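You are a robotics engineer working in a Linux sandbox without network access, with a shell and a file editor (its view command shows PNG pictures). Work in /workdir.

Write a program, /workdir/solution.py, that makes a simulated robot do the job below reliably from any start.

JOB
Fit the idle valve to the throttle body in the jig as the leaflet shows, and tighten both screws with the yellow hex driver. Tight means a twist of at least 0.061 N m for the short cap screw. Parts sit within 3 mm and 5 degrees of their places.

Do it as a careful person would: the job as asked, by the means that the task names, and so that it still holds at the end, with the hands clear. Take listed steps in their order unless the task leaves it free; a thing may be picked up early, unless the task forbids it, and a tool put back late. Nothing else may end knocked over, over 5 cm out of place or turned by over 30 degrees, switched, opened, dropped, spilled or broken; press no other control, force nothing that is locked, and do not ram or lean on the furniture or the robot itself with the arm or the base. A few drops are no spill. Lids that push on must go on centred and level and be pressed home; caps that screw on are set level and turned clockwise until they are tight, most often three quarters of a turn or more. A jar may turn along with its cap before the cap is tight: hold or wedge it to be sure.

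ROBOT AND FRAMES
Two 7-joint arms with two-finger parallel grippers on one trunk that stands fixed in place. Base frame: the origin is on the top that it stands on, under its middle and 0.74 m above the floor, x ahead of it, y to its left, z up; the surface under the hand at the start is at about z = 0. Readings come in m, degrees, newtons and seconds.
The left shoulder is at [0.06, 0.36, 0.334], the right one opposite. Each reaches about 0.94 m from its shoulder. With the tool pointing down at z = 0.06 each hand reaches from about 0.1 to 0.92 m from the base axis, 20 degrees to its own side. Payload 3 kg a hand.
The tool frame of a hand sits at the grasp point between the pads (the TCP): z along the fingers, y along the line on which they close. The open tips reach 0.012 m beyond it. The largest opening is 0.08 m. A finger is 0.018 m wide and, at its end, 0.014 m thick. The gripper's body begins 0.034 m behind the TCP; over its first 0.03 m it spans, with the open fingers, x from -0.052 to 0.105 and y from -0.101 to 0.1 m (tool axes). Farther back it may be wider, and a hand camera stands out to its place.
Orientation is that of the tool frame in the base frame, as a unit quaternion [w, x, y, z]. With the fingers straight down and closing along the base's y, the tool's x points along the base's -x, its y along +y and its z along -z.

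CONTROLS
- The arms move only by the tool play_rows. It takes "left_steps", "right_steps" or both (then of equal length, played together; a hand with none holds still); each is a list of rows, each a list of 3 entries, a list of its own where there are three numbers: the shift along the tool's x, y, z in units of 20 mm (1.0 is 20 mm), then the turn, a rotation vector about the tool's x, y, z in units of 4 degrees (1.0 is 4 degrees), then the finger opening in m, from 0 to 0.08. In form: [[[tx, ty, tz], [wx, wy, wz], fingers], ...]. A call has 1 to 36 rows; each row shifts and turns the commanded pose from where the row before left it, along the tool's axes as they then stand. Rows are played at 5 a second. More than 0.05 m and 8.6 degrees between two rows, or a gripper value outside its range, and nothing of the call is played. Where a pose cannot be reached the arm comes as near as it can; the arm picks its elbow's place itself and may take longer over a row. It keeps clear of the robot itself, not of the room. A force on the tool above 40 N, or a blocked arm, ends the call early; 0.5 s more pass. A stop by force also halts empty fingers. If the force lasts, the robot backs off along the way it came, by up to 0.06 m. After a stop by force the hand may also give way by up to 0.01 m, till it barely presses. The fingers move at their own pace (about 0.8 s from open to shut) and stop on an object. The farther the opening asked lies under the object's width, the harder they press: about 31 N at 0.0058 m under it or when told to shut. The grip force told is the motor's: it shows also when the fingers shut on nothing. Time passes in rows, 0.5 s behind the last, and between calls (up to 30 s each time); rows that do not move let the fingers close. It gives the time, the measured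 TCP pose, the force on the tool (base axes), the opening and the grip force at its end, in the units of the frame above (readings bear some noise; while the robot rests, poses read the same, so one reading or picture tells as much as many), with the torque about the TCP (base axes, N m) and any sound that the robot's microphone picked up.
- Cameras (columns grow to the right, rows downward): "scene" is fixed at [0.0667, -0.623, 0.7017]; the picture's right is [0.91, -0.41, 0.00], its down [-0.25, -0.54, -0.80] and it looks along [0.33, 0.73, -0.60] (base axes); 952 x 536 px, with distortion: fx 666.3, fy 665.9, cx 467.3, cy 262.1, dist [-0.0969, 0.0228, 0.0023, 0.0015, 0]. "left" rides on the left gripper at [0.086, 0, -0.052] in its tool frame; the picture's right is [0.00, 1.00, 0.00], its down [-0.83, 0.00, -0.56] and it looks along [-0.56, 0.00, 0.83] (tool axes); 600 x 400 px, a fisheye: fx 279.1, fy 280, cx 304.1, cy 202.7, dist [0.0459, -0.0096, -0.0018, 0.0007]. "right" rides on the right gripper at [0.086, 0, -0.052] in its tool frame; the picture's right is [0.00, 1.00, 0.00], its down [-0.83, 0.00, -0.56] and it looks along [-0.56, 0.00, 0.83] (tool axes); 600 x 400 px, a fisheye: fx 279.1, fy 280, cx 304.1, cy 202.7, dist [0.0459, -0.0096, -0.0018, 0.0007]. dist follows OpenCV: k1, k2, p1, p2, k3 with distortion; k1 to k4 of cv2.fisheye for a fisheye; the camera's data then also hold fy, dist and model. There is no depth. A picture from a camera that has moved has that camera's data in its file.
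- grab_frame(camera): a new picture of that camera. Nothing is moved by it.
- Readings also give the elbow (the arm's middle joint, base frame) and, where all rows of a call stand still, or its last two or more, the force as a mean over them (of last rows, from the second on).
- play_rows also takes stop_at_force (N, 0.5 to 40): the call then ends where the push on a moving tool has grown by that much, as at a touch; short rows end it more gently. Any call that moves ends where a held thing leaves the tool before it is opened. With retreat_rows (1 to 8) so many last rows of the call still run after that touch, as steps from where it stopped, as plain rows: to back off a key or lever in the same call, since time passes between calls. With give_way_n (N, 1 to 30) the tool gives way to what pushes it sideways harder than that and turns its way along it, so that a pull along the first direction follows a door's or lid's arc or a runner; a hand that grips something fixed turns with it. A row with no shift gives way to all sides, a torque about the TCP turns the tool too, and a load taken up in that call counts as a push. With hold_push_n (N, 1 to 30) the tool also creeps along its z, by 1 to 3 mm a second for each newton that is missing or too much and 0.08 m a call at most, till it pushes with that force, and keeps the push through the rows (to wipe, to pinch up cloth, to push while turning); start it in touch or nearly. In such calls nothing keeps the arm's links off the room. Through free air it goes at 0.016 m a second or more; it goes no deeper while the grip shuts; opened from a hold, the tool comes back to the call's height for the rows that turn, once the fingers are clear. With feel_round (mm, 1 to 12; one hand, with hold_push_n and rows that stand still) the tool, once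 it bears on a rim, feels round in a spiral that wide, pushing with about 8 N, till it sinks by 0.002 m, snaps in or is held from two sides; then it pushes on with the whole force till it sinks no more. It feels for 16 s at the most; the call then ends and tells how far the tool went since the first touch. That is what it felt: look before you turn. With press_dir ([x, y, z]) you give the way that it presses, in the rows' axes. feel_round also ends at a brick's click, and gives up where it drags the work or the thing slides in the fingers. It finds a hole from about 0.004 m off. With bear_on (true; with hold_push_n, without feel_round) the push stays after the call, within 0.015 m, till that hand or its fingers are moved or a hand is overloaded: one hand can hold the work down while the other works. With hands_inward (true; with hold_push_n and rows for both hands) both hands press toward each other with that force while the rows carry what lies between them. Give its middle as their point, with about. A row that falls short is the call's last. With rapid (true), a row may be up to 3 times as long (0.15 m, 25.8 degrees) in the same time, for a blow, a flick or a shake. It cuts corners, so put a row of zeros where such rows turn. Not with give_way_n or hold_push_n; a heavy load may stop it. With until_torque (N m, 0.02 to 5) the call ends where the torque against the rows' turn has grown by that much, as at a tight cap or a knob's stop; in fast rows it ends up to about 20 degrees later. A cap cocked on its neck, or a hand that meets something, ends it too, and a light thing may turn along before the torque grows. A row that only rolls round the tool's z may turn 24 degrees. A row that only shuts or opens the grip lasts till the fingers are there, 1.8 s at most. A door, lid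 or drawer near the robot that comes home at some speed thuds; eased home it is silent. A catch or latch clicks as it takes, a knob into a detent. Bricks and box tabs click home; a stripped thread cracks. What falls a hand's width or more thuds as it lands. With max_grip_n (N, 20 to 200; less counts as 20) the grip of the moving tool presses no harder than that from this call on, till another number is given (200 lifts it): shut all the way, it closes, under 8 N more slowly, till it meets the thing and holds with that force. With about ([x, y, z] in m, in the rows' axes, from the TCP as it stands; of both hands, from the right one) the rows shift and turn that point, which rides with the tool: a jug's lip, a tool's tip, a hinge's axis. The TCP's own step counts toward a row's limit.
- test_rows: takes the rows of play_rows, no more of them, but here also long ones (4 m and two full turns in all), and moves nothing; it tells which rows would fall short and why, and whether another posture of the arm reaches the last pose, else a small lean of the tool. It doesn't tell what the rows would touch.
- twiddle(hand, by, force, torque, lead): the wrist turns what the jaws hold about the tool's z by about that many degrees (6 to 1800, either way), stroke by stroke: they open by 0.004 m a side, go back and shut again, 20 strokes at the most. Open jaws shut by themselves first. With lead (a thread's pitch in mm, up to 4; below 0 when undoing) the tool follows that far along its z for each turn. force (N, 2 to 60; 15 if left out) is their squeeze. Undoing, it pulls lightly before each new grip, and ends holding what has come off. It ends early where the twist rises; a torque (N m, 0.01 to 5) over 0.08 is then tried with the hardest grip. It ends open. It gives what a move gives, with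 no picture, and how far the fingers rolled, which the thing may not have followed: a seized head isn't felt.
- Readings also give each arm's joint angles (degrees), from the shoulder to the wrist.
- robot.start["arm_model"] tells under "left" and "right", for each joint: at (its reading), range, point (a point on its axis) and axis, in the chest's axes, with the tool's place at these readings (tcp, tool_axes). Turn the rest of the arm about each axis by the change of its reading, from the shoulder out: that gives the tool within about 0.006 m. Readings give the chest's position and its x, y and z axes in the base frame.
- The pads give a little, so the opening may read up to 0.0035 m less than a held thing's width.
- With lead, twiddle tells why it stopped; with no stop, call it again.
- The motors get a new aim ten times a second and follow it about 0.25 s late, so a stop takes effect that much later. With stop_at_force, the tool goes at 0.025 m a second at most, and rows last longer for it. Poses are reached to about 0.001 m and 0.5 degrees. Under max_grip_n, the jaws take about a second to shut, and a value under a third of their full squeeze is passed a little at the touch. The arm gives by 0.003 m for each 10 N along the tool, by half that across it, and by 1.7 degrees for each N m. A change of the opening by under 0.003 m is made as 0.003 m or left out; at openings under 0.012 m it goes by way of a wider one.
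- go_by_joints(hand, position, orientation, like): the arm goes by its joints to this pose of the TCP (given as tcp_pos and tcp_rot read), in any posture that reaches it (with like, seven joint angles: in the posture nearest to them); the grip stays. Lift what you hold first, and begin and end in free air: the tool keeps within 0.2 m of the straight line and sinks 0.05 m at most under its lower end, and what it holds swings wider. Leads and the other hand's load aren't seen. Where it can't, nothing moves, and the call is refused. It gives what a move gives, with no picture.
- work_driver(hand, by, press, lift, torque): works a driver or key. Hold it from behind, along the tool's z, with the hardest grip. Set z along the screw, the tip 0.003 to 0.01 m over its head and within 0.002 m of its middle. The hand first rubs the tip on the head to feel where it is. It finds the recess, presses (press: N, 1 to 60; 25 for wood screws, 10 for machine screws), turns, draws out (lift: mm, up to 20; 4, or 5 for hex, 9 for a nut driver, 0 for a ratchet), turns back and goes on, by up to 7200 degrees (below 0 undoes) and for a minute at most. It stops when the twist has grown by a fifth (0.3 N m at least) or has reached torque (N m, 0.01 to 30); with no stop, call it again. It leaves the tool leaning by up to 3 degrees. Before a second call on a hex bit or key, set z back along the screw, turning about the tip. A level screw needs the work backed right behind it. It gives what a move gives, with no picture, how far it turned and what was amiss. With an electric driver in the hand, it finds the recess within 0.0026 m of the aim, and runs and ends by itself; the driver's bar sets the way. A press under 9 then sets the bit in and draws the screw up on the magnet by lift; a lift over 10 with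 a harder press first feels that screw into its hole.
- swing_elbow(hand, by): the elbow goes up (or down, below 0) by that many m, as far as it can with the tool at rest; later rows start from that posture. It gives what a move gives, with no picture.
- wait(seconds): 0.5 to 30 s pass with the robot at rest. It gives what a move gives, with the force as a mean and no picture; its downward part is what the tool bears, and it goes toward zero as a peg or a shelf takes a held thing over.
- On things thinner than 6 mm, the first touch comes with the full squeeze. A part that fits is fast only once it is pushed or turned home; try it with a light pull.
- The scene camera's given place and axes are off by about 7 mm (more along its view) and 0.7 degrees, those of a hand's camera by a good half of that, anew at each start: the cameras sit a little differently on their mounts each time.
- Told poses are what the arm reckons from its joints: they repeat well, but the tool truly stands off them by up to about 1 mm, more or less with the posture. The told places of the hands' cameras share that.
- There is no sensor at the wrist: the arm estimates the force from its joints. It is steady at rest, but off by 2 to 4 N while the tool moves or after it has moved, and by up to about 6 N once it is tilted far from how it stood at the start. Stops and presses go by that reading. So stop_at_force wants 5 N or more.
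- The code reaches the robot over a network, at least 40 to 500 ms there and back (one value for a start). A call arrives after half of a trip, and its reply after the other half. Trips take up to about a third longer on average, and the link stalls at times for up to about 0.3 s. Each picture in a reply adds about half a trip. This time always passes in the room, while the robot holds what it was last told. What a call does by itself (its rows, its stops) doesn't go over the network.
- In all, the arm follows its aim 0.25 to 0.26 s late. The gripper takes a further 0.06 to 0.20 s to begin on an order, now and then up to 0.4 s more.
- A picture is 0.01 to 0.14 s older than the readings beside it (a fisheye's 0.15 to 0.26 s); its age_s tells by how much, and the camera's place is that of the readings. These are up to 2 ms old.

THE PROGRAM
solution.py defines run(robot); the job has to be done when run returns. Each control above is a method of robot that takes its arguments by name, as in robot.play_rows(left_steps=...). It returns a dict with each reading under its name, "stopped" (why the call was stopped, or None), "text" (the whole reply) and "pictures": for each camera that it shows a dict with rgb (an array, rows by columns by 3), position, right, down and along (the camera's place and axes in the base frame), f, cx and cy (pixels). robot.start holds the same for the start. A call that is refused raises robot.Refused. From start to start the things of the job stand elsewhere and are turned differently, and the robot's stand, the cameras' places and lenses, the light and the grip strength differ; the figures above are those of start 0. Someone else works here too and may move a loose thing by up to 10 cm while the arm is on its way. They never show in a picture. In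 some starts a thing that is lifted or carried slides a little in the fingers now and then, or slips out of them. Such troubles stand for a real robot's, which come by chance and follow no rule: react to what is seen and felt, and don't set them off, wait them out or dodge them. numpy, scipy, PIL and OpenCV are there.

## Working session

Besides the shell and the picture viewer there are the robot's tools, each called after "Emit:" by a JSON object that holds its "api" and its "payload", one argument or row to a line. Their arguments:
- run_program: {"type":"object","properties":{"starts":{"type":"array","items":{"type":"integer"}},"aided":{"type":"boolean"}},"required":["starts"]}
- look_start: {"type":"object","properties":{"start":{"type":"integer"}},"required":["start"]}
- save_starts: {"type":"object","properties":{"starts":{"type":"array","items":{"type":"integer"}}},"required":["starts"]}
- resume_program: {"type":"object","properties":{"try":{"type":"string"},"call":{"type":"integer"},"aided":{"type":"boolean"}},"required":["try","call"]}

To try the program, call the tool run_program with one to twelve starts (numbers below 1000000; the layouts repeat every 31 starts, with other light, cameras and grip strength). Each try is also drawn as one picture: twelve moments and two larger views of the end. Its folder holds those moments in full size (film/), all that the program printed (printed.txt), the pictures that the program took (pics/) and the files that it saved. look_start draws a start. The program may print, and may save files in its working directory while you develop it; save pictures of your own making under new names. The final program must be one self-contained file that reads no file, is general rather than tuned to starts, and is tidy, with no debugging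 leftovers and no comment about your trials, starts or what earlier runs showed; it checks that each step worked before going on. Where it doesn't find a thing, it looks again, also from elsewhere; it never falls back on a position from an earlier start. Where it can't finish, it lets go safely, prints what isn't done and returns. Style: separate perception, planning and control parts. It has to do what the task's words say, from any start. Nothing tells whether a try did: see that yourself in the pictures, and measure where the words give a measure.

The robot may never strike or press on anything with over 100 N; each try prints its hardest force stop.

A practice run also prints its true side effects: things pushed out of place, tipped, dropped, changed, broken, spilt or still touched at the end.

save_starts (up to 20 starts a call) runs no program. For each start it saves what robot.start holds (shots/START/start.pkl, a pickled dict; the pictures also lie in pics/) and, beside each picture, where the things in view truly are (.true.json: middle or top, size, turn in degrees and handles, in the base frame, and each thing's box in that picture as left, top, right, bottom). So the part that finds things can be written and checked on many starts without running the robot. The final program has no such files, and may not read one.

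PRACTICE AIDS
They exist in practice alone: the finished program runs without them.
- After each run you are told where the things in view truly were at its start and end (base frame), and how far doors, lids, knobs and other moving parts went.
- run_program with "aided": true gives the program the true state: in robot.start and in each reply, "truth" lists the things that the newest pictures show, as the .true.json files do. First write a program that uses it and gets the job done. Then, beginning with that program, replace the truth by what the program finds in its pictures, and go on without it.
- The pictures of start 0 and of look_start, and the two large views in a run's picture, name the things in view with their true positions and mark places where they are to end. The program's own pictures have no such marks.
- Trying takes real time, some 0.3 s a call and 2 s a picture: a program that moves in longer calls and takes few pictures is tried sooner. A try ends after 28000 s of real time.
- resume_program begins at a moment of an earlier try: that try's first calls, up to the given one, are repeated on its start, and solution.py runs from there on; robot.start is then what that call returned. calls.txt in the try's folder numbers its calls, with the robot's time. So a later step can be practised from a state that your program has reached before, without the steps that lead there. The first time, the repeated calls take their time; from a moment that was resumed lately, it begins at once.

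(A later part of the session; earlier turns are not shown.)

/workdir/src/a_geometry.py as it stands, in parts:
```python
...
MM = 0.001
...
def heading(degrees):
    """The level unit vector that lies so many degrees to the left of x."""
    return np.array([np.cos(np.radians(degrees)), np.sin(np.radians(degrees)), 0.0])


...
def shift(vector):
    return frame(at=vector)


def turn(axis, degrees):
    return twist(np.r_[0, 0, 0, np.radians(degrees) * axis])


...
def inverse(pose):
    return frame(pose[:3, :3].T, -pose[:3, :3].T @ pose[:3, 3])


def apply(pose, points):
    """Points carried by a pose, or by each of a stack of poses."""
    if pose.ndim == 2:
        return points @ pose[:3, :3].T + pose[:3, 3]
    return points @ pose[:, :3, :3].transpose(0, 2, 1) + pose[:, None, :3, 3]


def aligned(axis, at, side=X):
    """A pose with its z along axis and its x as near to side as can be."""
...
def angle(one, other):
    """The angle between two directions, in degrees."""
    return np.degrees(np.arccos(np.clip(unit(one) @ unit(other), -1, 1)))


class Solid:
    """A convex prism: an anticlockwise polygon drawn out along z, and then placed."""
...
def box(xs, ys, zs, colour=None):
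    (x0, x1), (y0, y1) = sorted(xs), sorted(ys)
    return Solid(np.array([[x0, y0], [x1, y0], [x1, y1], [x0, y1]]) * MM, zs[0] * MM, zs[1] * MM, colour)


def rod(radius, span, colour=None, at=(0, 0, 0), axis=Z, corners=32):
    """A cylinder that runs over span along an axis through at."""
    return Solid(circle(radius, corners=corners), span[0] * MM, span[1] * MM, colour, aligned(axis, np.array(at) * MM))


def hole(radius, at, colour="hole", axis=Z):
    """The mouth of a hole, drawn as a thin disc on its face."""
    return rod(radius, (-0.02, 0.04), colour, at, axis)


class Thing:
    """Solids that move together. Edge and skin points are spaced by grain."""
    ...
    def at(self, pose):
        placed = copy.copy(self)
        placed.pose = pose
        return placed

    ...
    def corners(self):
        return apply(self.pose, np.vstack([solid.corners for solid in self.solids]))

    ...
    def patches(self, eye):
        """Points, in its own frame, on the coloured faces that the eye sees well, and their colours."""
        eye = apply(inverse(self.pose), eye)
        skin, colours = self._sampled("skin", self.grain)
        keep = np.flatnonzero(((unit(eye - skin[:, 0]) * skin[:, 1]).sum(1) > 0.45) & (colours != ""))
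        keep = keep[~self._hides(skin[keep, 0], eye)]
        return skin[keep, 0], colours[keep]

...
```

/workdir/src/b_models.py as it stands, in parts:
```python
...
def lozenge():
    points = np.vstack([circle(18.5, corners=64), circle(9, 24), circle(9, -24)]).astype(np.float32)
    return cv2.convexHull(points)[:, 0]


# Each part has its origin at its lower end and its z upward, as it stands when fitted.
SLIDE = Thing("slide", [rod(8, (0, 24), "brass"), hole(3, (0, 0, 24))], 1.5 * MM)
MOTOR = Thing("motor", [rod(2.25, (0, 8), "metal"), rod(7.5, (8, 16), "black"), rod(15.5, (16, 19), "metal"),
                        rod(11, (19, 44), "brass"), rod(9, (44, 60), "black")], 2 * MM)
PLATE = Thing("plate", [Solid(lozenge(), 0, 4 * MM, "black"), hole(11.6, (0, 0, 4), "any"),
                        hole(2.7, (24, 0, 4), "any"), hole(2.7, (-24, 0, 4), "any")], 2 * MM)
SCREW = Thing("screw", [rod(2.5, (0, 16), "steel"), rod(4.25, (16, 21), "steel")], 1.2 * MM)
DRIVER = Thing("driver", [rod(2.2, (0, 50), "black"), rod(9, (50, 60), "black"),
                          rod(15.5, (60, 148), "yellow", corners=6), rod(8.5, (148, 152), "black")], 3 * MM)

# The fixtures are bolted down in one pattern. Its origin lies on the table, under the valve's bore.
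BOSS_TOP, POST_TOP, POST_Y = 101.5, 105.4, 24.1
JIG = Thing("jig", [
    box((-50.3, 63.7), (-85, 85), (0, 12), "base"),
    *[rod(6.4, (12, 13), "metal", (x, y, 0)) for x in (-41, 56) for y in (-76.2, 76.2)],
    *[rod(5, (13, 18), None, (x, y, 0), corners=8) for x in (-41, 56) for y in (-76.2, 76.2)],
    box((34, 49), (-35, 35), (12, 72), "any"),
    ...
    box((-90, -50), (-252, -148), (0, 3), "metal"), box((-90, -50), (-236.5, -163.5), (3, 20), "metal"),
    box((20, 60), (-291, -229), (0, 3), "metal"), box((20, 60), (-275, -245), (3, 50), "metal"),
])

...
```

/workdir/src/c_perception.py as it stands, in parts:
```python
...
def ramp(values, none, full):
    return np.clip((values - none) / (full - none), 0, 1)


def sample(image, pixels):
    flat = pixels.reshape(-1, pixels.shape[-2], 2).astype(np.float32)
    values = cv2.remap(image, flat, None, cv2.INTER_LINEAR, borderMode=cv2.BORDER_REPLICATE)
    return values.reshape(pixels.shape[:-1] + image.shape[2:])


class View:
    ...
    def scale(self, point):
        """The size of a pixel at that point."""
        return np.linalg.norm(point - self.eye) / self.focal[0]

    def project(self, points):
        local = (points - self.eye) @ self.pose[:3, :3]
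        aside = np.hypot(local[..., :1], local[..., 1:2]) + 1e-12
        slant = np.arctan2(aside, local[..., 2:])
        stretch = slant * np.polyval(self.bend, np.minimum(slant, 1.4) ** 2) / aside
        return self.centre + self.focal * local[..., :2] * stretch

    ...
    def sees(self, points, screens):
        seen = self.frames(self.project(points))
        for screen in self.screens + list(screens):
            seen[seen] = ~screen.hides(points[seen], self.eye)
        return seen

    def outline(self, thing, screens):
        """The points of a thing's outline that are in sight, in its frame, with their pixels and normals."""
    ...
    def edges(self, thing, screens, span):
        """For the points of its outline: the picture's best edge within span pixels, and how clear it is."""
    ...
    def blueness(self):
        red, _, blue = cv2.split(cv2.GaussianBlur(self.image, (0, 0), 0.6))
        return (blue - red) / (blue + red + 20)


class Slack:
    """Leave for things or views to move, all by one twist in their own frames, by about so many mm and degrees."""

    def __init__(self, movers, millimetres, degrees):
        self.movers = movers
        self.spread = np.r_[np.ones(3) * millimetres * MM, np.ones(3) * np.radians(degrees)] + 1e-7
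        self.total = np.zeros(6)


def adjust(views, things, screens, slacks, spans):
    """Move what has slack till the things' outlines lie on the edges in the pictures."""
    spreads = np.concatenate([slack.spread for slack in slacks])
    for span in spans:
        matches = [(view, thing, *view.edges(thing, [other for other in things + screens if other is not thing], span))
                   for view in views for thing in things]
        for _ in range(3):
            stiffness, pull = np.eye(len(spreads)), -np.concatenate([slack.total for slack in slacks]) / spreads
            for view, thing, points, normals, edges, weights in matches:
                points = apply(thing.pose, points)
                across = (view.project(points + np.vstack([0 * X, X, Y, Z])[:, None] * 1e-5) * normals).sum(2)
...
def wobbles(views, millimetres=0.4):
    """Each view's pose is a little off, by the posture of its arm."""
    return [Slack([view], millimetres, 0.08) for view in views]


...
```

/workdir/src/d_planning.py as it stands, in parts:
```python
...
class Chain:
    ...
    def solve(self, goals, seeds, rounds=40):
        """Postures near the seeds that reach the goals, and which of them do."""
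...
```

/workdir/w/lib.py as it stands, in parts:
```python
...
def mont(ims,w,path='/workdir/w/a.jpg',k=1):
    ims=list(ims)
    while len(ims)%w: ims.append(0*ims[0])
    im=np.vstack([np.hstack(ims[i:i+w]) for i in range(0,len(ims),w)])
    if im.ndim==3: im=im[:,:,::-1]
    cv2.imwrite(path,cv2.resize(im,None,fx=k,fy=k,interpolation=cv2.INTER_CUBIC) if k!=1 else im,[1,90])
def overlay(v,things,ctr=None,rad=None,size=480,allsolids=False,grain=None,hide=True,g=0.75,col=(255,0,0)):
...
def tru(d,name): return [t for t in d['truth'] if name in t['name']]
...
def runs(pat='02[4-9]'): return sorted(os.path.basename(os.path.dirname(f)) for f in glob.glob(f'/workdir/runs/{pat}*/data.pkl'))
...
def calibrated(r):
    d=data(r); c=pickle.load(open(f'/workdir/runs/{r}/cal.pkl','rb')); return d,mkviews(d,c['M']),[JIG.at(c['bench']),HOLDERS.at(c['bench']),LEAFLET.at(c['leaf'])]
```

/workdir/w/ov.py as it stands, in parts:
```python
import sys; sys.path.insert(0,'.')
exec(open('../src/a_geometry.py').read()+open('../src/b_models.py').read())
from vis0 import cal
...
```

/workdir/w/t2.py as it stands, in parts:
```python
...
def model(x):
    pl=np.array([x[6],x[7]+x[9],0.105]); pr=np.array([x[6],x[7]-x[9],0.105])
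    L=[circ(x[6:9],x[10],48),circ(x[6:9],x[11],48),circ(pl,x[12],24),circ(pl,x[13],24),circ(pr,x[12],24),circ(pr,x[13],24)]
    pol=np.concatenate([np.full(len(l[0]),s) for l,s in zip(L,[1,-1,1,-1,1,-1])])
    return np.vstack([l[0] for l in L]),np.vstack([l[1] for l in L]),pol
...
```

View /workdir/w/a.jpg

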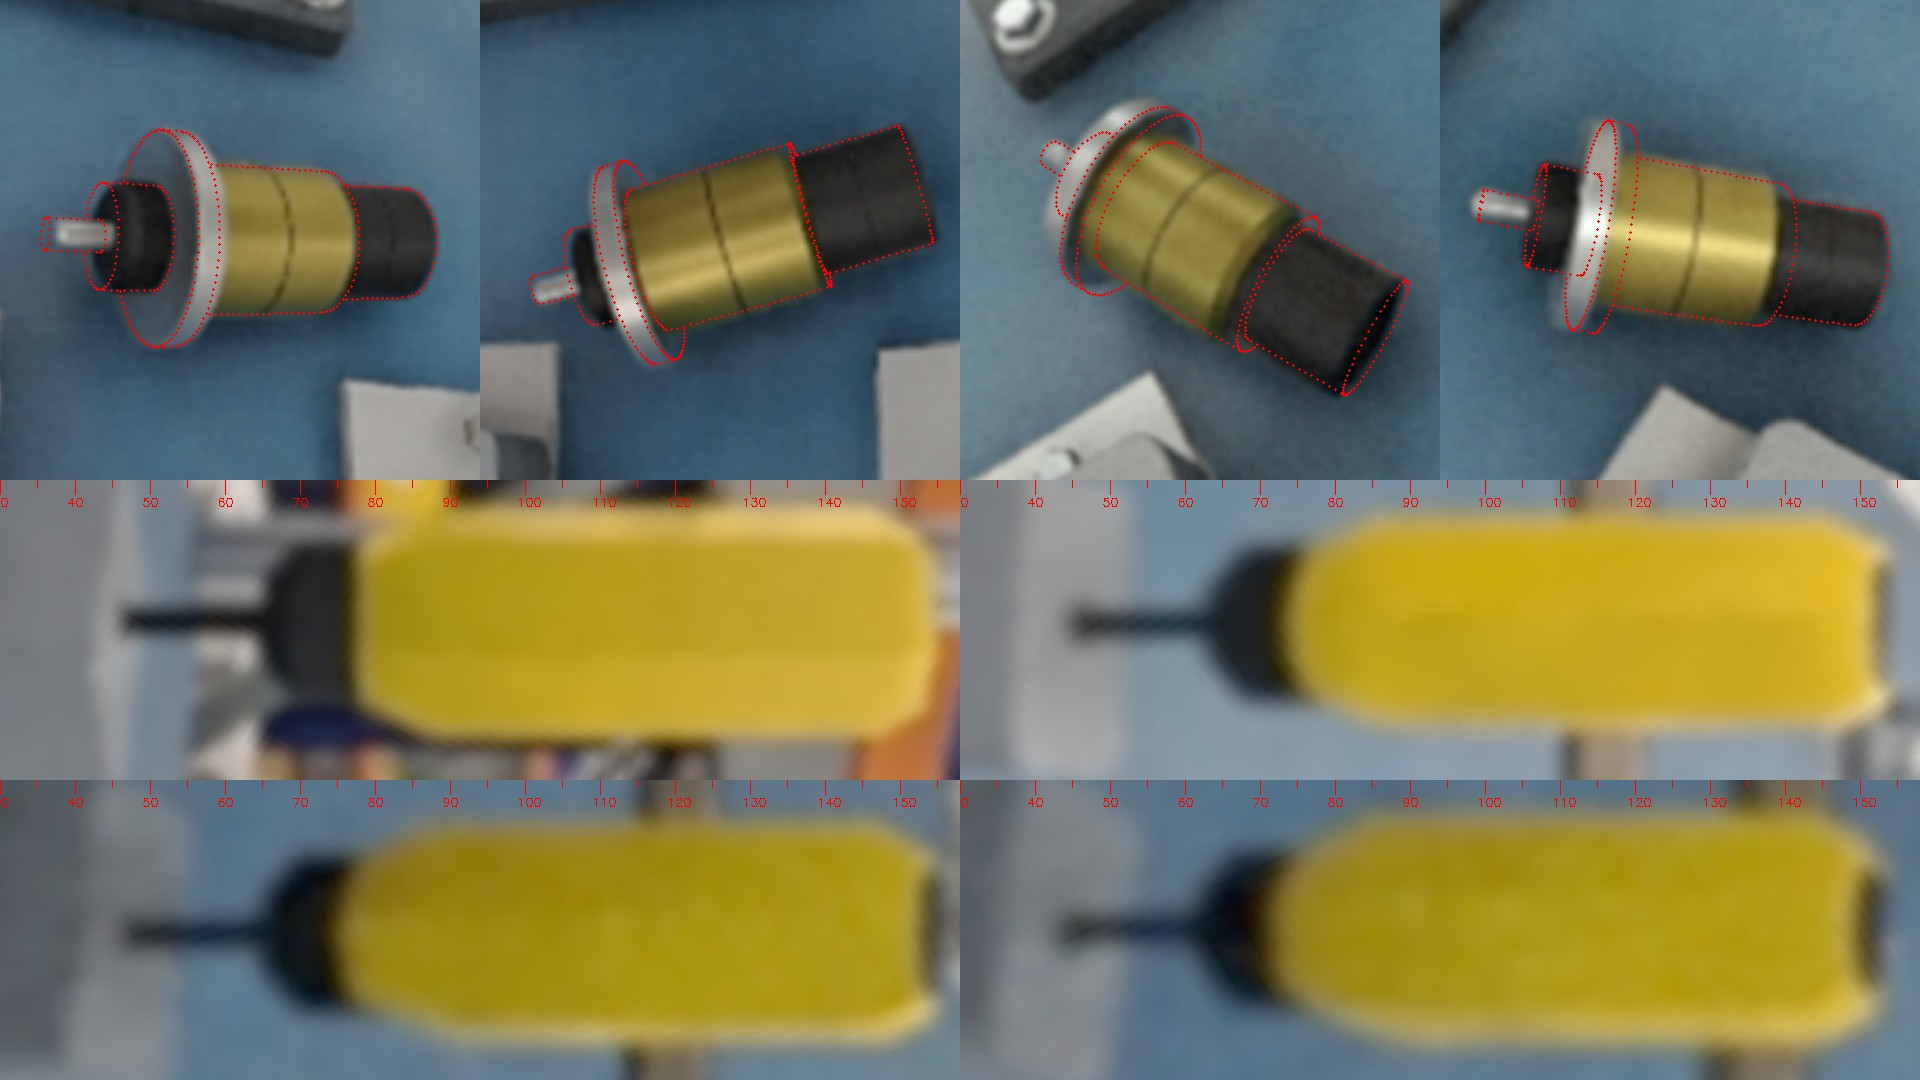

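```bash
cd /workdir/w; cat > fitdim.py <<'E'
from lib import *
def instances(nm,th,L):
    out=[]
    for r in runs():
        d,V,F=calibrated(r)
        for t in tru(d,nm):
            c=np.array(t['centre']); vs=[v for v in V if nm in v.tag and np.linalg.norm(v.project(c)-[304,153])<25]
            if len(vs)<2: continue
            best=None
            for yaw in range(0,360,6) if t['tilt']>5 else [0]:
                ax=heading(yaw)*np.sin(np.radians(t['tilt']))+Z*np.cos(np.radians(t['tilt']))
                p=th.at(aligned(ax,c-L/2*ax,Z if t['tilt']>5 else X)); sc=sum(v.edges(p,[],2)[3].sum() for v in vs)
                if best is None or sc>best[0]: best=(sc,p)
            out.append([vs,best[1].pose,F,t])
    return out
def fit(make,x,I,zi,ri,fixed=()):
    x=np.array(x,float)
    for it,span in enumerate((5,4,3,3,2,2,1.5,1.5)):
        th=make(x); H=np.eye(len(x))*0.5; g=np.zeros(len(x)); tot=0;n=0
        for k in fixed: H[k,k]=1e9
        for inst in I:
            vs,pose,F,t=inst; p=th.at(pose); lying=t['tilt']>5
            adjust(vs,[p],F,[Slack([p],(.4,2,2) if lying else (2,2,.2),(4,1,0) if lying else 0)]+wobbles(vs,.2),(span,)); inst[1]=p.pose
            J=[];R=[];W=[]
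            for v in vs:
                P,N,e,w=v.edges(p,F,span); f=lambda Q:(v.project(apply(p.pose,Q))*N).sum(1); f0=f(P); rad=np.hypot(P[:,0],P[:,1]); j=np.zeros((len(P),len(x)+5))
                for k in zi: j[:,k]=(f(P+1e-5*Z*(np.abs(P[:,2]/MM-x[k])<.06)[:,None])-f0)/1e-2
                for k in ri: j[:,k]=(f(P+1e-5*(P*[1,1,0]/rad[:,None])*(np.abs(rad/MM-x[k])<.06)[:,None])-f0)/1e-2
                for k in range(3): j[:,len(x)+k]=(f(P+1e-5*np.eye(3)[k])-f0)/1e-2
                for k in range(2): j[:,len(x)+3+k]=(f(P+1e-5*np.cross(np.eye(3)[k],P))-f0)/1e-5*np.radians(1)
                J.append(j);R.append(e-f0);W.append(w/(1+((e-f0)/(.3*span))**2))
            J=np.vstack(J);R=np.concatenate(R);W=np.concatenate(W); A=J.T*W@J; b=J.T*W@R; m=len(x)
            A[m:,m:]+=np.diag(1/np.array([.4,2,2,4,1] if lying else [2,2,.3,.01,.01])**2)/3
            K=A[:m,m:]@np.linalg.inv(A[m:,m:]); H+=A[:m,:m]-K@A[m:,:m]; g+=b[:m]-K@b[m:]; tot+=W.sum(); n+=len(W)
        x+=np.linalg.solve(H,g)
    print(x.round(2),'fit %.2f'%(tot/n)); return x
mk=lambda x:Thing('m',[rod(x[6],(x[0],x[1]),'a'),rod(x[7],(x[1],x[2]),'a'),rod(x[8],(x[2],x[3]),'a'),rod(x[9],(x[3],x[4]),'a'),rod(x[10],(x[4],x[5]),'a')],1.5*MM)
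x=[0,8,14,17.5,42,60,2.25,7.5,15.5,11,9]; I=instances('motor',mk(x),.06); x=fit(mk,x,I,range(6),range(6,11),(0,))
ims=[overlay(v,[mk(x).at(i[1])],apply(i[1],.03*Z),.036,400) for i in I if i[3]['tilt']>5 for v in i[0]][:4]+[overlay(I[0][0][0],[mk(x).at(I[0][1])],apply(I[0][1],.03*Z),.036,400)]
mk=lambda x:Thing('m',[rod(x[2],(x[0],x[1]),'a')],1.5*MM)
x=[0,24,8]; I=instances('slide',mk(x),.024); fit(mk,x,I,range(2),[2],(0,))
mk=lambda x:Thing('m',[rod(x[3],(x[0],x[1]),'a'),rod(x[4],(x[1],x[2]),'a')],1*MM)
x=[0,16,21,2.5,4.25]; I=instances('screw',mk(x),.021); x=fit(mk,x,I,range(3),[3,4],(0,))
print([(i[3]['tilt'],int(angle(i[1][:3,2],Z))) for i in I])
J=sorted(I,key=lambda i:-i[3]['centre'][2]); ims+=[overlay(i[0][0],[mk(x).at(i[1])],apply(i[1],.01*Z),.02,400) for i in J[:5]]
mont(ims,5)
E
python3 fitdim.py
```

```text
[ 0.    8.51 14.41 18.21 41.76 59.98  1.52  7.59 15.31 11.47  9.4 ] fit 0.21
[ 0.   23.19  8.06] fit 0.22
[ 0.   15.38 20.36  2.44  3.85] fit 0.13
[(84, 82), (84, 83), (84, 84), (84, 83), (84, 82), (84, 82), (84, 83), (84, 84), (84, 83), (90, 90), (84, 83), (84, 85), (84, 84), (84, 85), (84, 84), (84, 83), (84, 82), (84, 83), (84, 84), (84, 86), (84, 84), (84, 84), (73, 74), (84, 86)]
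```

View /workdir/w/a.jpg

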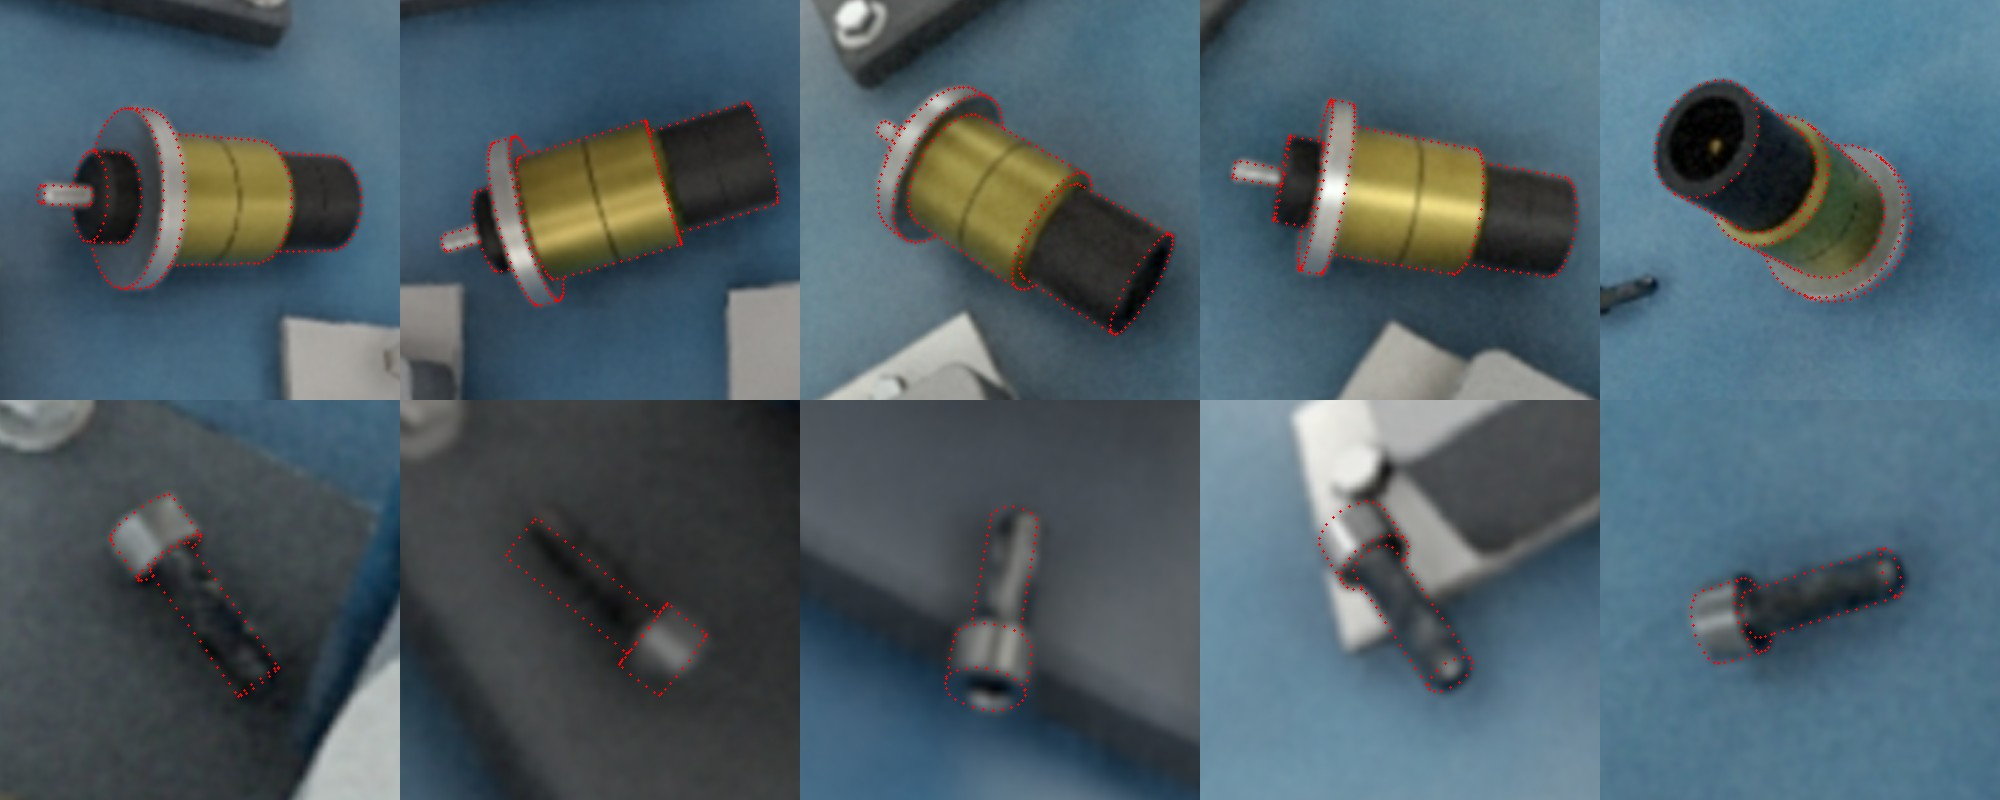

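```bash
cd /workdir; python3 - <<'E'
s=open('src/b_models.py').read()
a=s.index('# Each part has its origin'); b=s.index('# The fixtures are bolted')
s=s[:a]+'''# Each part has its origin at its lower end and its z upward, as it stands when fitted.
SLIDE = Thing("slide", [rod(8, (0, 23.8), "brass"), hole(3, (0, 0, 23.8))], 1.5 * MM)
MOTOR = Thing("motor", [rod(1.6, (0, 8.5), "any"), rod(7.6, (8.5, 14.4), "black"), rod(15.4, (14.4, 18.3), "any"),
                        rod(11.4, (18.3, 41.8), "brass"), rod(9.4, (41.8, 60), "black")], 2 * MM)
PLATE = Thing("plate", [Solid(lozenge(), 0, 4 * MM, "black"), hole(11.8, (0, 0, 4), "any"),
                        hole(2.7, (24, 0, 4), "any"), hole(2.7, (-24, 0, 4), "any")], 2 * MM)
SCREW = Thing("screw", [rod(2.45, (0, 15.8), "steel"), rod(4.1, (15.8, 20.8), "any")], 1.2 * MM)
DRIVER = Thing("driver", [rod(2.1, (0, 66), "black"), rod(8, (66, 78), "any"), rod(12, (78, 85), None, corners=6),
                          rod(15.5, (85, 147), "brass", corners=6), rod(11, (147, 151.9), None, corners=6),
                          hole(8.5, (0, 0, 152), "black")], 3 * MM)

# How a loose part may rest (degrees by which its axis leans), and the colour that gives it away.
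RESTS = {"slide": (0, 90, 180), "motor": (0, 99, 180), "plate": (0,), "screw": (84, 180), "driver": (90,)}
TELLTALE = {"slide": "brass", "motor": "brass", "plate": "black", "screw": "steel", "driver": "brass"}

'''+s[b:]
open('src/b_models.py','w').write(s)
E
cd w; cat > tc.py <<'E'
from lib import *
# colour statistics
import collections
S=collections.defaultdict(list)
for r in runs():
    d,V,F=calibrated(r)
    for nm,th,h in (('slide',SLIDE,.012),('motor',MOTOR,.03),('plate',PLATE,.002),('driver',DRIVER,.076)):
        t=tru(d,nm)[0]
        if t['tilt']>5: continue
        vs=[v for v in V if nm in v.tag]
        p=th.at(shift(np.array(t['centre'])-h*Z)@turn(Z,t['yaw']))
        adjust(vs,[p],F,[Slack([p],(2,2,.3),(0,0,3))]+wobbles(vs),(3,2,1.5))
        for v in vs+V[:4]:
            bare=v.blueness>0.15; tab=np.median(v.image[bare],0); P,c=p.patches(v.eye); P=apply(p.pose,P); ok=v.sees(P,F)
            if ok.sum()<5: continue
            col=sample(v.image,v.project(P[ok]))
            for k in set(c[ok]):
                x=col[c[ok]==k]; y=(x[:,0]+x[:,1])/2
                S[nm,k,v.tag=='survey'].append([*np.percentile((y-x[:,2])/(y+x[:,2]+20),(20,50,80)),*np.percentile(x.mean(1)/tab.mean(),(20,50,80))])
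    v=V[0]; print(r,np.median(v.image[v.blueness>0.15],0).round(),np.median(V[2].image[V[2].blueness>0.15],0).round(),end=';')
print()
for k in sorted(S):
    if k[1]!='any': a=np.array(S[k]); print(k,'yellow',a[:,:3].mean(0).round(2),'min',a[:,1].min().round(2),'max',a[:,1].max().round(2),'lum',a[:,3:].mean(0).round(2),'max',a[:,4].max().round(2))
E
python3 tc.py
```

```text
024_start24 [ 54.  83. 100.] [ 54.  86. 105.];024_start5 [ 58.  86. 102.] [50. 78. 93.];025_start1 [49. 76. 98.] [40. 62. 81.];025_start11 [ 58.  89. 103.] [ 64.  95. 108.];025_start19 [ 54.  86. 107.] [ 56.  94. 121.];025_start2 [47. 75. 95.] [44. 70. 89.];025_start21 [ 50.  82. 106.] [51. 77. 97.];025_start25 [ 53.  81. 103.] [47. 70. 88.];025_start26 [53. 80. 98.] [50. 77. 98.];025_start28 [50. 80. 99.] [40. 65. 80.];025_start3 [ 64.  93. 110.] [59. 84. 99.];025_start8 [ 66.  99. 120.] [ 71. 105. 124.];
('driver', np.str_('black'), False) yellow [-0.01  0.01  0.14] min -0.03 max 0.05 lum [0.31 0.36 0.38] max 0.59
('driver', np.str_('black'), True) yellow [-0.01  0.25  0.48] min -0.11 max 0.49 lum [0.26 0.33 0.57] max 0.64
('driver', np.str_('brass'), False) yellow [0.7  0.76 0.8 ] min 0.66 max 0.82 lum [1.1  1.18 1.29] max 1.63
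('driver', np.str_('brass'), True) yellow [0.55 0.73 0.82] min 0.51 max 0.84 lum [1.19 1.26 1.35] max 1.53
('motor', np.str_('black'), False) yellow [-0.07 -0.01  0.01] min -0.04 max 0.01 lum [0.03 0.12 0.26] max 0.16
('motor', np.str_('black'), True) yellow [-0.11 -0.01  0.1 ] min -0.07 max 0.22 lum [0.09 0.18 0.36] max 0.29
('motor', np.str_('brass'), False) yellow [0.22 0.27 0.32] min 0.17 max 0.35 lum [0.43 0.52 0.77] max 0.8
('motor', np.str_('brass'), True) yellow [0.11 0.2  0.25] min 0.09 max 0.26 lum [0.44 0.51 0.66] max 0.75
('plate', np.str_('black'), False) yellow [-0.04 -0.03 -0.01] min -0.06 max 0.01 lum [0.17 0.21 0.27] max 0.35
('plate', np.str_('black'), True) yellow [-0.03 -0.01  0.01] min -0.04 max 0.03 lum [0.27 0.33 0.58] max 0.57
('slide', np.str_('brass'), False) yellow [0.34 0.44 0.53] min 0.33 max 0.56 lum [0.38 0.59 0.9 ] max 1.3
('slide', np.str_('brass'), True) yellow [0.15 0.29 0.38] min -0.18 max 0.45 lum [0.47 0.64 0.84] max 1.36
('slide', np.str_('hole'), False) yellow [0.1  0.3  0.46] min 0.16 max 0.45 lum [0.03 0.1  0.48] max 0.19
('slide', np.str_('hole'), True) yellow [0.43 0.48 0.52] min 0.18 max 0.59 lum [0.42 0.54 0.67] max 1.04
```

```bash
cd /workdir; python3 - <<'E'
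s=open('src/c_perception.py').read()
s=s.replace('''        return (blue - red) / (blue + red + 20)
''','''        return (blue - red) / (blue + red + 20)

    @functools.cached_property
    def tones(self):
        """For each colour of the models, how well each pixel has it. Brightness counts against the table's."""
        red, green, blue = cv2.split(self.image)
        light = self.image.mean(2)
        table = np.median(light[self.blueness > 0.15]) if (self.blueness > 0.15).any() else light.mean()
        around = cv2.morphologyEx(cv2.GaussianBlur(light, (0, 0), 1), cv2.MORPH_CLOSE, np.ones((15, 15), np.uint8))
        brass = ramp((red + green - 2 * blue) / (red + green + 2 * blue + 40), 0.05, 0.16)
        grey = (1 - brass) * ramp(self.blueness, 0.28, 0.18)
        return {"brass": brass, "black": ramp(light / table, 0.7, 0.45) * grey, "hole": ramp(light / table, 0.6, 0.3),
                "steel": ramp(light / (around + 3), 0.88, 0.68) * grey}

    @functools.cached_property
    def ridges(self):
        """Each pixel's edge direction, as a doubled angle, with a length from 0 (no edge) to 1."""
        across, down = (cv2.Sobel(self.image, -1, *way, scale=1 / 8) for way in ((1, 0), (0, 1)))
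        terms = [(across ** 2 - down ** 2).sum(2), (2 * across * down).sum(2), (across ** 2 + down ** 2).sum(2)]
        cosine, sine, power = (cv2.GaussianBlur(term, (0, 0), 0.7) for term in terms)
        return np.dstack([cosine, sine]) / (power + 3 * np.median(power) + 3)[..., None]
''')
s+='''

def likeness(thing, views, screens, shifts=np.zeros((1, 3))):
    """From 0 to 1, how much the pictures look like the thing, in its edges and colours, after each shift."""
    edges, tones, weights = [], [], []
    for view in views:
        points, pixels, normals = view.outline(thing, screens)
        patches, colours = thing.patches(view.eye)
        patches = apply(thing.pose, patches)
        seen = view.sees(patches, screens) & (colours != "any")
        if len(points) < 12 or not seen.any():
            continue
        moves = (view.project(thing.middle + shifts) - view.project(thing.middle))[:, None]
        doubled = np.column_stack([normals[:, 0] ** 2 - normals[:, 1] ** 2, 2 * normals.prod(1)])
        edges.append((sample(view.ridges, pixels + moves) * doubled).sum(2).mean(1))
        shares = {colour: sample(view.tones[colour], view.project(patches[seen & (colours == colour)]) + moves).mean(1)
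                  for colour in set(colours[seen])}
        counts = [np.sqrt((seen & (colours == colour)).sum()) for colour in shares]
        tones.append(np.average(list(shares.values()), 0, counts))
        weights.append(len(points) * seen.sum() / (colours != "any").sum() / view.scale(thing.middle))
    if not weights:
        return np.zeros(len(shifts))
    return np.average(edges, 0, weights).clip(0) * np.average(tones, 0, weights)


def floor_under(points, fixtures):
    """The height of the table, or of the flat top of a fixture, under each point."""
    heights = np.zeros(len(points))
    for thing in fixtures:
        local = apply(inverse(thing.pose), points)
        for solid in thing.solids:
            if solid.colour in ("metal", "base") and len(solid.polygon) == 4:
                over = ((local > solid.bounds[0]) & (local < solid.bounds[1]))[:, :2].all(1)
                heights[over] = np.maximum(heights[over], solid.high)
    return heights


def laid(model, spot, lean, yaw):
    """A part that rests on a spot, with its middle over it."""
    turned = model.at(turn(Z, yaw) @ turn(X, lean))
    return model.at(shift(spot - turned.middle * [1, 1, 0] - turned.corners[:, 2].min() * Z) @ turned.pose)


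def suspects(model, views, fixtures, screens, middle, reach):
    """Spots within reach of middle where a part's telltale colour shows in the pictures, the best first."""
    size = model.bounds[1] - model.bounds[0]
    cell = max(MM, max(reach) / 300)
    xs, ys = (np.arange(centre - half, centre + half, cell) for centre, half in zip(middle, reach))
    spots = np.stack(np.meshgrid(xs, ys, [0], indexing="ij"), -1).reshape(-1, 3)
    spots[:, 2] = floor_under(spots, fixtures)
    raised = spots + size.min() * 0.6 * Z
    total, weight = np.zeros(len(spots)), np.zeros(len(spots))
    for view in views:
        sharpness = view.sees(raised, screens) / ((raised - view.eye) ** 2).sum(1)
        tone = sample(view.tones[TELLTALE[model.name]], view.project(raised).reshape(len(xs), len(ys), 2))
        total, weight = total + sharpness * tone.ravel(), weight + sharpness
    chart = cv2.GaussianBlur((total / (weight + 1e-6)).reshape(len(xs), len(ys)), (0, 0), 0.35 * size[1] / cell)
    window = np.ones((2 * int(0.4 * min(size.max(), 0.04) / cell) + 1,) * 2, np.uint8)
    peaks = np.flatnonzero((chart == cv2.dilate(chart, window)) & (chart > 0.1))
    peaks = peaks[np.argsort(-chart.flat[peaks])]
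    return spots[peaks], chart.flat[peaks]


def settle(thing, views, screens):
    """Fit a resting part's pose to the pictures."""
    upward = np.abs(thing.pose[2, :3]) > 0.7
    slack = Slack([thing], np.where(upward, 0.6, 3), np.where(upward, 8, 1 if upward[2] else 4))
    views = [copy.copy(view) for view in views]
    adjust(views, [thing], screens, [slack, *wobbles(views, 0.25)], (4, 3, 2, 1.5))


def examine(model, spot, views, fixtures, screens):
    """The pose near a spot in which a resting part best explains the pictures, and its likeness."""
    size = model.bounds[1] - model.bounds[0]
    probe = spot + size.min() * Z + np.array([X, -X, Y, -Y]) * size.min() / 2
    views = sorted(views, key=lambda view: view.scale(spot) / (view.sees(probe, screens).mean() + 0.01))[:3]
    reach = 0.3 * size.max() + 2 * MM
    steps = np.arange(-reach, reach, max(1.5 * views[0].scale(spot), reach / 10))
    shifts = np.stack(np.meshgrid(steps, steps, [0]), -1).reshape(-1, 3)
    around = spot + np.array([heading(way) for way in range(0, 360, 30)]) * size[1] / 2
    guesses = []
    for height, lean in itertools.product({spot[2], floor_under(around, fixtures).max()}, RESTS[model.name]):
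        yaws = range(0, 180, 8) if model is PLATE else [0] if lean % 180 == 0 else range(0, 360, 12)
        for yaw in yaws:
            thing = laid(model, np.r_[spot[:2], height], lean, yaw)
            scores = likeness(thing, views, screens, shifts)
            guesses.append((scores.max(), thing.at(shift(shifts[scores.argmax()]) @ thing.pose)))
    guesses = [thing for _, thing in sorted(guesses, key=lambda guess: -guess[0])[:4]]
    for thing in guesses:
        settle(thing, views, screens)
    return max(((likeness(thing, views, screens)[0], thing) for thing in guesses), key=lambda guess: guess[0])
'''
open('src/c_perception.py','w').write(s)
E
cd w; cat > tf.py <<'E'
from lib import *
for r in runs(*sys.argv[1:]):
    d,V,F=calibrated(r); C=[v for v in V if v.tag in('survey','jig')]; known=[DRIVER.at(F[0].pose@shift([.04,-.26,.004])@turn(Z,90))]; line=r[4:]
    for m in (PLATE,MOTOR,SLIDE,SCREW):
        t0=time.time(); S,c=suspects(m,C,F[:2],F+known,(0.33,-0.1),(0.29,0.52)); T=[np.array(t['centre']) for t in tru(d,m.name)]
        res=[(examine(m,s,C,F[:2],F+known),k) for k,s in enumerate(S[:8])]; res.sort(key=lambda x:-x[0][0])
        line+=f'\n   {m.name[:5]} n{len(S)} {time.time()-t0:.0f}s'
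        for (sc,th),k in res[:len(T)+2]:
            e=min(np.linalg.norm(th.middle-t) for t in T)*1000; line+=' [%.2f #%d c%.2f %s]'%(sc,k,c[k],'e%.1f t%d'%(e,angle(th.pose[:3,2],Z)) if e<12 else str(((th.middle-F[0].pose[:3,3])*1000).round().astype(int)))
        if m is not SCREW and res: known.append(res[0][0][1])
    print(line,flush=True)
E
export OMP_NUM_THREADS=1; (python3 tf.py '02[45]_start[12]' > o1.txt &  python3 tf.py '02[45]_start[3-9]' > o2.txt; wait); cat o1.txt o2.txt
```

```text
start24
   plate n5 9s [0.74 #2 c0.42 e1.2 t0] [0.17 #1 c0.77 [  3 -25  14]] [0.10 #0 c0.80 [-5 36 14]]
   motor n2 6s [0.62 #0 c0.42 e1.9 t0] [0.03 #1 c0.34 [ 77 330  12]]
   slide n2 6s [0.55 #0 c0.66 e1.7 t179] [0.01 #1 c0.17 [-6 34 20]]
   screw n82 10s [0.28 #0 c0.96 [24  8 16]] [0.26 #4 c0.90 [ 9 12 16]] [0.20 #7 c0.84 [-21 -23  16]] [0.19 #3 c0.91 [  0 -30  15]]
start1
   plate n6 9s [0.59 #2 c0.37 e1.7 t0] [0.13 #0 c0.84 [ -6 -29  14]] [0.06 #1 c0.76 [-11  35  14]]
   motor n4 7s [0.07 #1 c0.17 [-130  114   30]] [0.05 #2 c0.17 e1.7 t98] [0.05 #0 c0.35 [-148   45   13]]
   slide n2 5s [0.73 #0 c0.70 e1.4 t179] [0.07 #1 c0.32 [-136    4    6]]
   screw n81 9s [0.28 #3 c0.94 [ 31 180  24]] [0.21 #5 c0.84 [-21  16  15]] [0.20 #4 c0.87 [ 31 249  23]] [0.19 #0 c0.97 [22 11 16]]
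start11
   plate n8 12s [0.71 #3 c0.42 e1.2 t1] [0.15 #2 c0.46 [47 10 14]] [0.11 #0 c0.84 [ -6 -29  14]]
   motor n10 12s [0.50 #0 c0.50 e1.3 t98] [0.11 #3 c0.23 [148 106  14]] [0.04 #2 c0.36 [ 141 -662   29]]
   slide n2 6s [0.77 #0 c0.74 e1.4 t179] [0.40 #1 c0.18 [144 105   9]]
   screw n105 9s [0.35 #6 c0.83 e1.2 t84] [0.21 #4 c0.90 [ 33 251  25]] [0.20 #0 c0.99 [ 24 -13  16]] [0.19 #3 c0.92 [ 32 180  24]] [0.18 #2 c0.94 [-19  10  16]]
start19
   plate n6 9s [0.65 #2 c0.44 e2.0 t0] [0.18 #3 c0.40 [48  0 14]] [0.17 #0 c0.84 [ -7 -28  14]]
   motor n5 9s [0.44 #0 c0.44 e0.7 t0] [0.05 #1 c0.34 [ 50 118  30]] [0.03 #2 c0.13 [ 169 -669   12]]
   slide n1 5s [0.76 #0 c0.69 e0.9 t178]
   screw n61 10s [0.47 #4 c0.92 [ 7 12 16]] [0.25 #7 c0.82 [ 22 161   7]] [0.23 #6 c0.87 [ 27 249  23]] [0.18 #1 c0.96 [-25  10  16]]
start2
   plate n8 11s [0.71 #2 c0.44 e1.6 t0] [0.09 #1 c0.75 [  9 -25  14]] [0.07 #0 c0.82 [11 30 14]]
   motor n2 6s [0.44 #0 c0.46 e2.2 t1] [0.06 #1 c0.36 [-112  167   13]]
   slide n4 7s [0.71 #0 c0.71 e1.8 t178] [0.02 #1 c0.18 [-6 33 20]] [0.01 #2 c0.16 [  71 -283   11]]
   screw n98 11s [0.27 #5 c0.89 [ 31 248  24]] [0.19 #4 c0.90 [-19  28  16]] [0.18 #1 c0.95 [ 14 -13  16]] [0.17 #3 c0.91 [23 15 16]]
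start21
   plate n5 10s [0.68 #2 c0.43 e1.0 t0] [0.11 #1 c0.82 [-10  35  14]] [0.09 #0 c0.88 [ -7 -29  14]]
   motor n3 8s [0.63 #0 c0.38 e0.5 t0] [0.06 #1 c0.36 [-12  64  26]] [0.04 #2 c0.13 [ 153 -662   17]]
   slide n1 6s [0.68 #0 c0.76 e1.1 t179]
   screw n70 11s [0.35 #2 c0.95 [18 12 16]] [0.23 #7 c0.86 [ 32 252  23]] [0.14 #3 c0.92 [  6 -31  15]] [0.13 #5 c0.91 [ 28 178  23]]
start25
   plate n6 11s [0.75 #3 c0.37 e1.3 t1] [0.17 #0 c0.80 [ -6 -58  14]] [0.13 #2 c0.68 [ -5 -49  14]]
   motor n2 7s [0.45 #0 c0.46 e0.9 t0] [0.09 #1 c0.36 [ -6 -55  42]]
   slide n1 6s [0.74 #0 c0.78 e0.9 t179]
   screw n82 11s [0.21 #4 c0.90 [ 31 250  23]] [0.21 #3 c0.92 [ 31 180  23]] [0.19 #6 c0.86 [-21  19  16]] [0.15 #7 c0.86 [-23  24  16]]
start26
   plate n6 11s [0.74 #2 c0.43 e1.5 t0] [0.15 #0 c0.81 [ -7 -29  14]] [0.14 #3 c0.43 [48 -5 14]]
   motor n3 7s [0.42 #0 c0.49 e2.9 t1] [0.08 #2 c0.20 [225 196  14]] [0.04 #1 c0.38 [-72 109  12]]
   slide n1 5s [0.66 #0 c0.81 e1.7 t90]
   screw n86 11s [0.32 #7 c0.86 [-21  18  16]] [0.27 #3 c0.91 [ 30 179  24]] [0.21 #6 c0.87 [ 27 250  23]] [0.13 #0 c0.98 [ 23 -17  16]]
start28
   plate n6 11s [0.66 #2 c0.47 e1.4 t1] [0.16 #1 c0.84 [ -6 -28  14]] [0.05 #0 c0.84 [-4 36 14]]
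   motor n3 7s [0.44 #0 c0.48 e3.2 t0] [0.11 #1 c0.40 [-19  58  28]] [0.04 #2 c0.11 [111 269  12]]
   slide n1 5s [0.66 #0 c0.80 e2.0 t179]
   screw n81 10s [0.22 #0 c0.98 [ 21 -18  16]] [0.18 #2 c0.95 [  1 -30  16]] [0.16 #6 c0.90 [-18  13  16]] [0.15 #5 c0.91 [ 24 181  24]]
start5
   plate n6 11s [0.78 #2 c0.46 e1.3 t1] [0.18 #3 c0.46 [ 47 -14  14]] [0.16 #1 c0.79 [ -7 -29  14]]
   motor n3 8s [0.47 #0 c0.57 e1.2 t98] [0.11 #1 c0.37 [15 67 23]] [0.07 #2 c0.12 [180 154  15]]
   slide n3 7s [0.75 #0 c0.77 e0.5 t179] [0.39 #2 c0.14 [-27 143   8]] [0.03 #1 c0.18 [-8 34 20]]
   screw n88 9s [0.20 #2 c0.89 [ 25 177  24]] [0.18 #3 c0.89 [-19  30  16]] [0.18 #6 c0.81 [ 32 249  23]] [0.17 #4 c0.87 [-24  17  15]]
start3
   plate n8 10s [0.51 #2 c0.45 e1.5 t0] [0.24 #3 c0.41 [47 11 14]] [0.23 #1 c0.73 [ -6 -28  14]]
   motor n3 7s [0.54 #0 c0.51 e3.1 t0] [0.08 #2 c0.17 [189  68  13]] [0.04 #1 c0.35 [ 10 109  30]]
   slide n3 6s [0.83 #0 c0.70 e2.1 t178] [0.31 #2 c0.11 [ 1 22 20]] [0.04 #1 c0.24 [-15  34  20]]
   screw n97 9s [0.31 #4 c0.90 [ 27 254  23]] [0.26 #3 c0.91 [23  6 16]] [0.23 #0 c0.96 [ 22 -12  16]] [0.23 #1 c0.95 [28 17 16]]
start8
   plate n7 10s [0.54 #2 c0.42 e8.9 t3] [0.19 #3 c0.41 [47 10 14]] [0.18 #0 c0.81 [ -6 -27  14]]
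   motor n5 8s [0.54 #0 c0.51 e1.1 t0] [0.09 #4 c0.13 [222 142  14]] [0.05 #1 c0.36 [ 71 120  30]]
   slide n1 5s [0.78 #0 c0.71 e1.8 t178]
   screw n77 10s [0.21 #7 c0.81 e1.7 t84] [0.20 #4 c0.89 [ 27 249  24]] [0.19 #5 c0.88 [ -1 -30  15]] [0.19 #3 c0.93 [ 28 179  24]]
```

```bash
cd /workdir
python3 - <<'E'
s=open('src/b_models.py').read()
s=s.replace('''    box((20, 60), (-291, -229), (0, 3), "metal"), box((20, 60), (-275, -245), (3, 50), "metal"),
''','''    hole(2.8, (-70, -222, 20)), hole(2.8, (-70, -178, 20)),
    box((20, 60), (-291, -229), (0, 3), "metal"), box((20, 60), (-275, -245), (3, 50), "metal"),
    hole(2.8, (40, -260, 50)),
    *[rod(4.2, (3, 6.5), None, (x, y, 0), corners=8) for x, ys in (
        (30, (156, 284)), (-70, (160, 240, -156, -244)), (40, (-237, -283))) for y in ys],
''')
open('src/b_models.py','w').write(s)
E
cd w; python3 - <<'E'
from lib import *
d,V,F=calibrated('024_start5')
vs=[v for v in V if 'plate' in v.tag or 'driver' in v.tag or 'screw' in v.tag]
B=F[0].pose
ims=[overlay(v,F[:2],apply(B,np.array(c)),.075,450,allsolids=True,grain=2*MM) for v,c in ((vs[1],(-.07,.2,0)),(V[1],(.03,.22,0)),(vs[4],(-.07,-.2,0)),(vs[7],(.04,-.26,.02)))]
d,V,F=calibrated('024_start24')
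t=[np.dstack([V[k].tones['steel'][::-1,::-1]*255]*3).astype(np.uint8)[100:] for k in (0,2,5)]
mont([np.vstack([np.hstack(ims),np.hstack(t)])],1)
E
```

```text
(no output)
```

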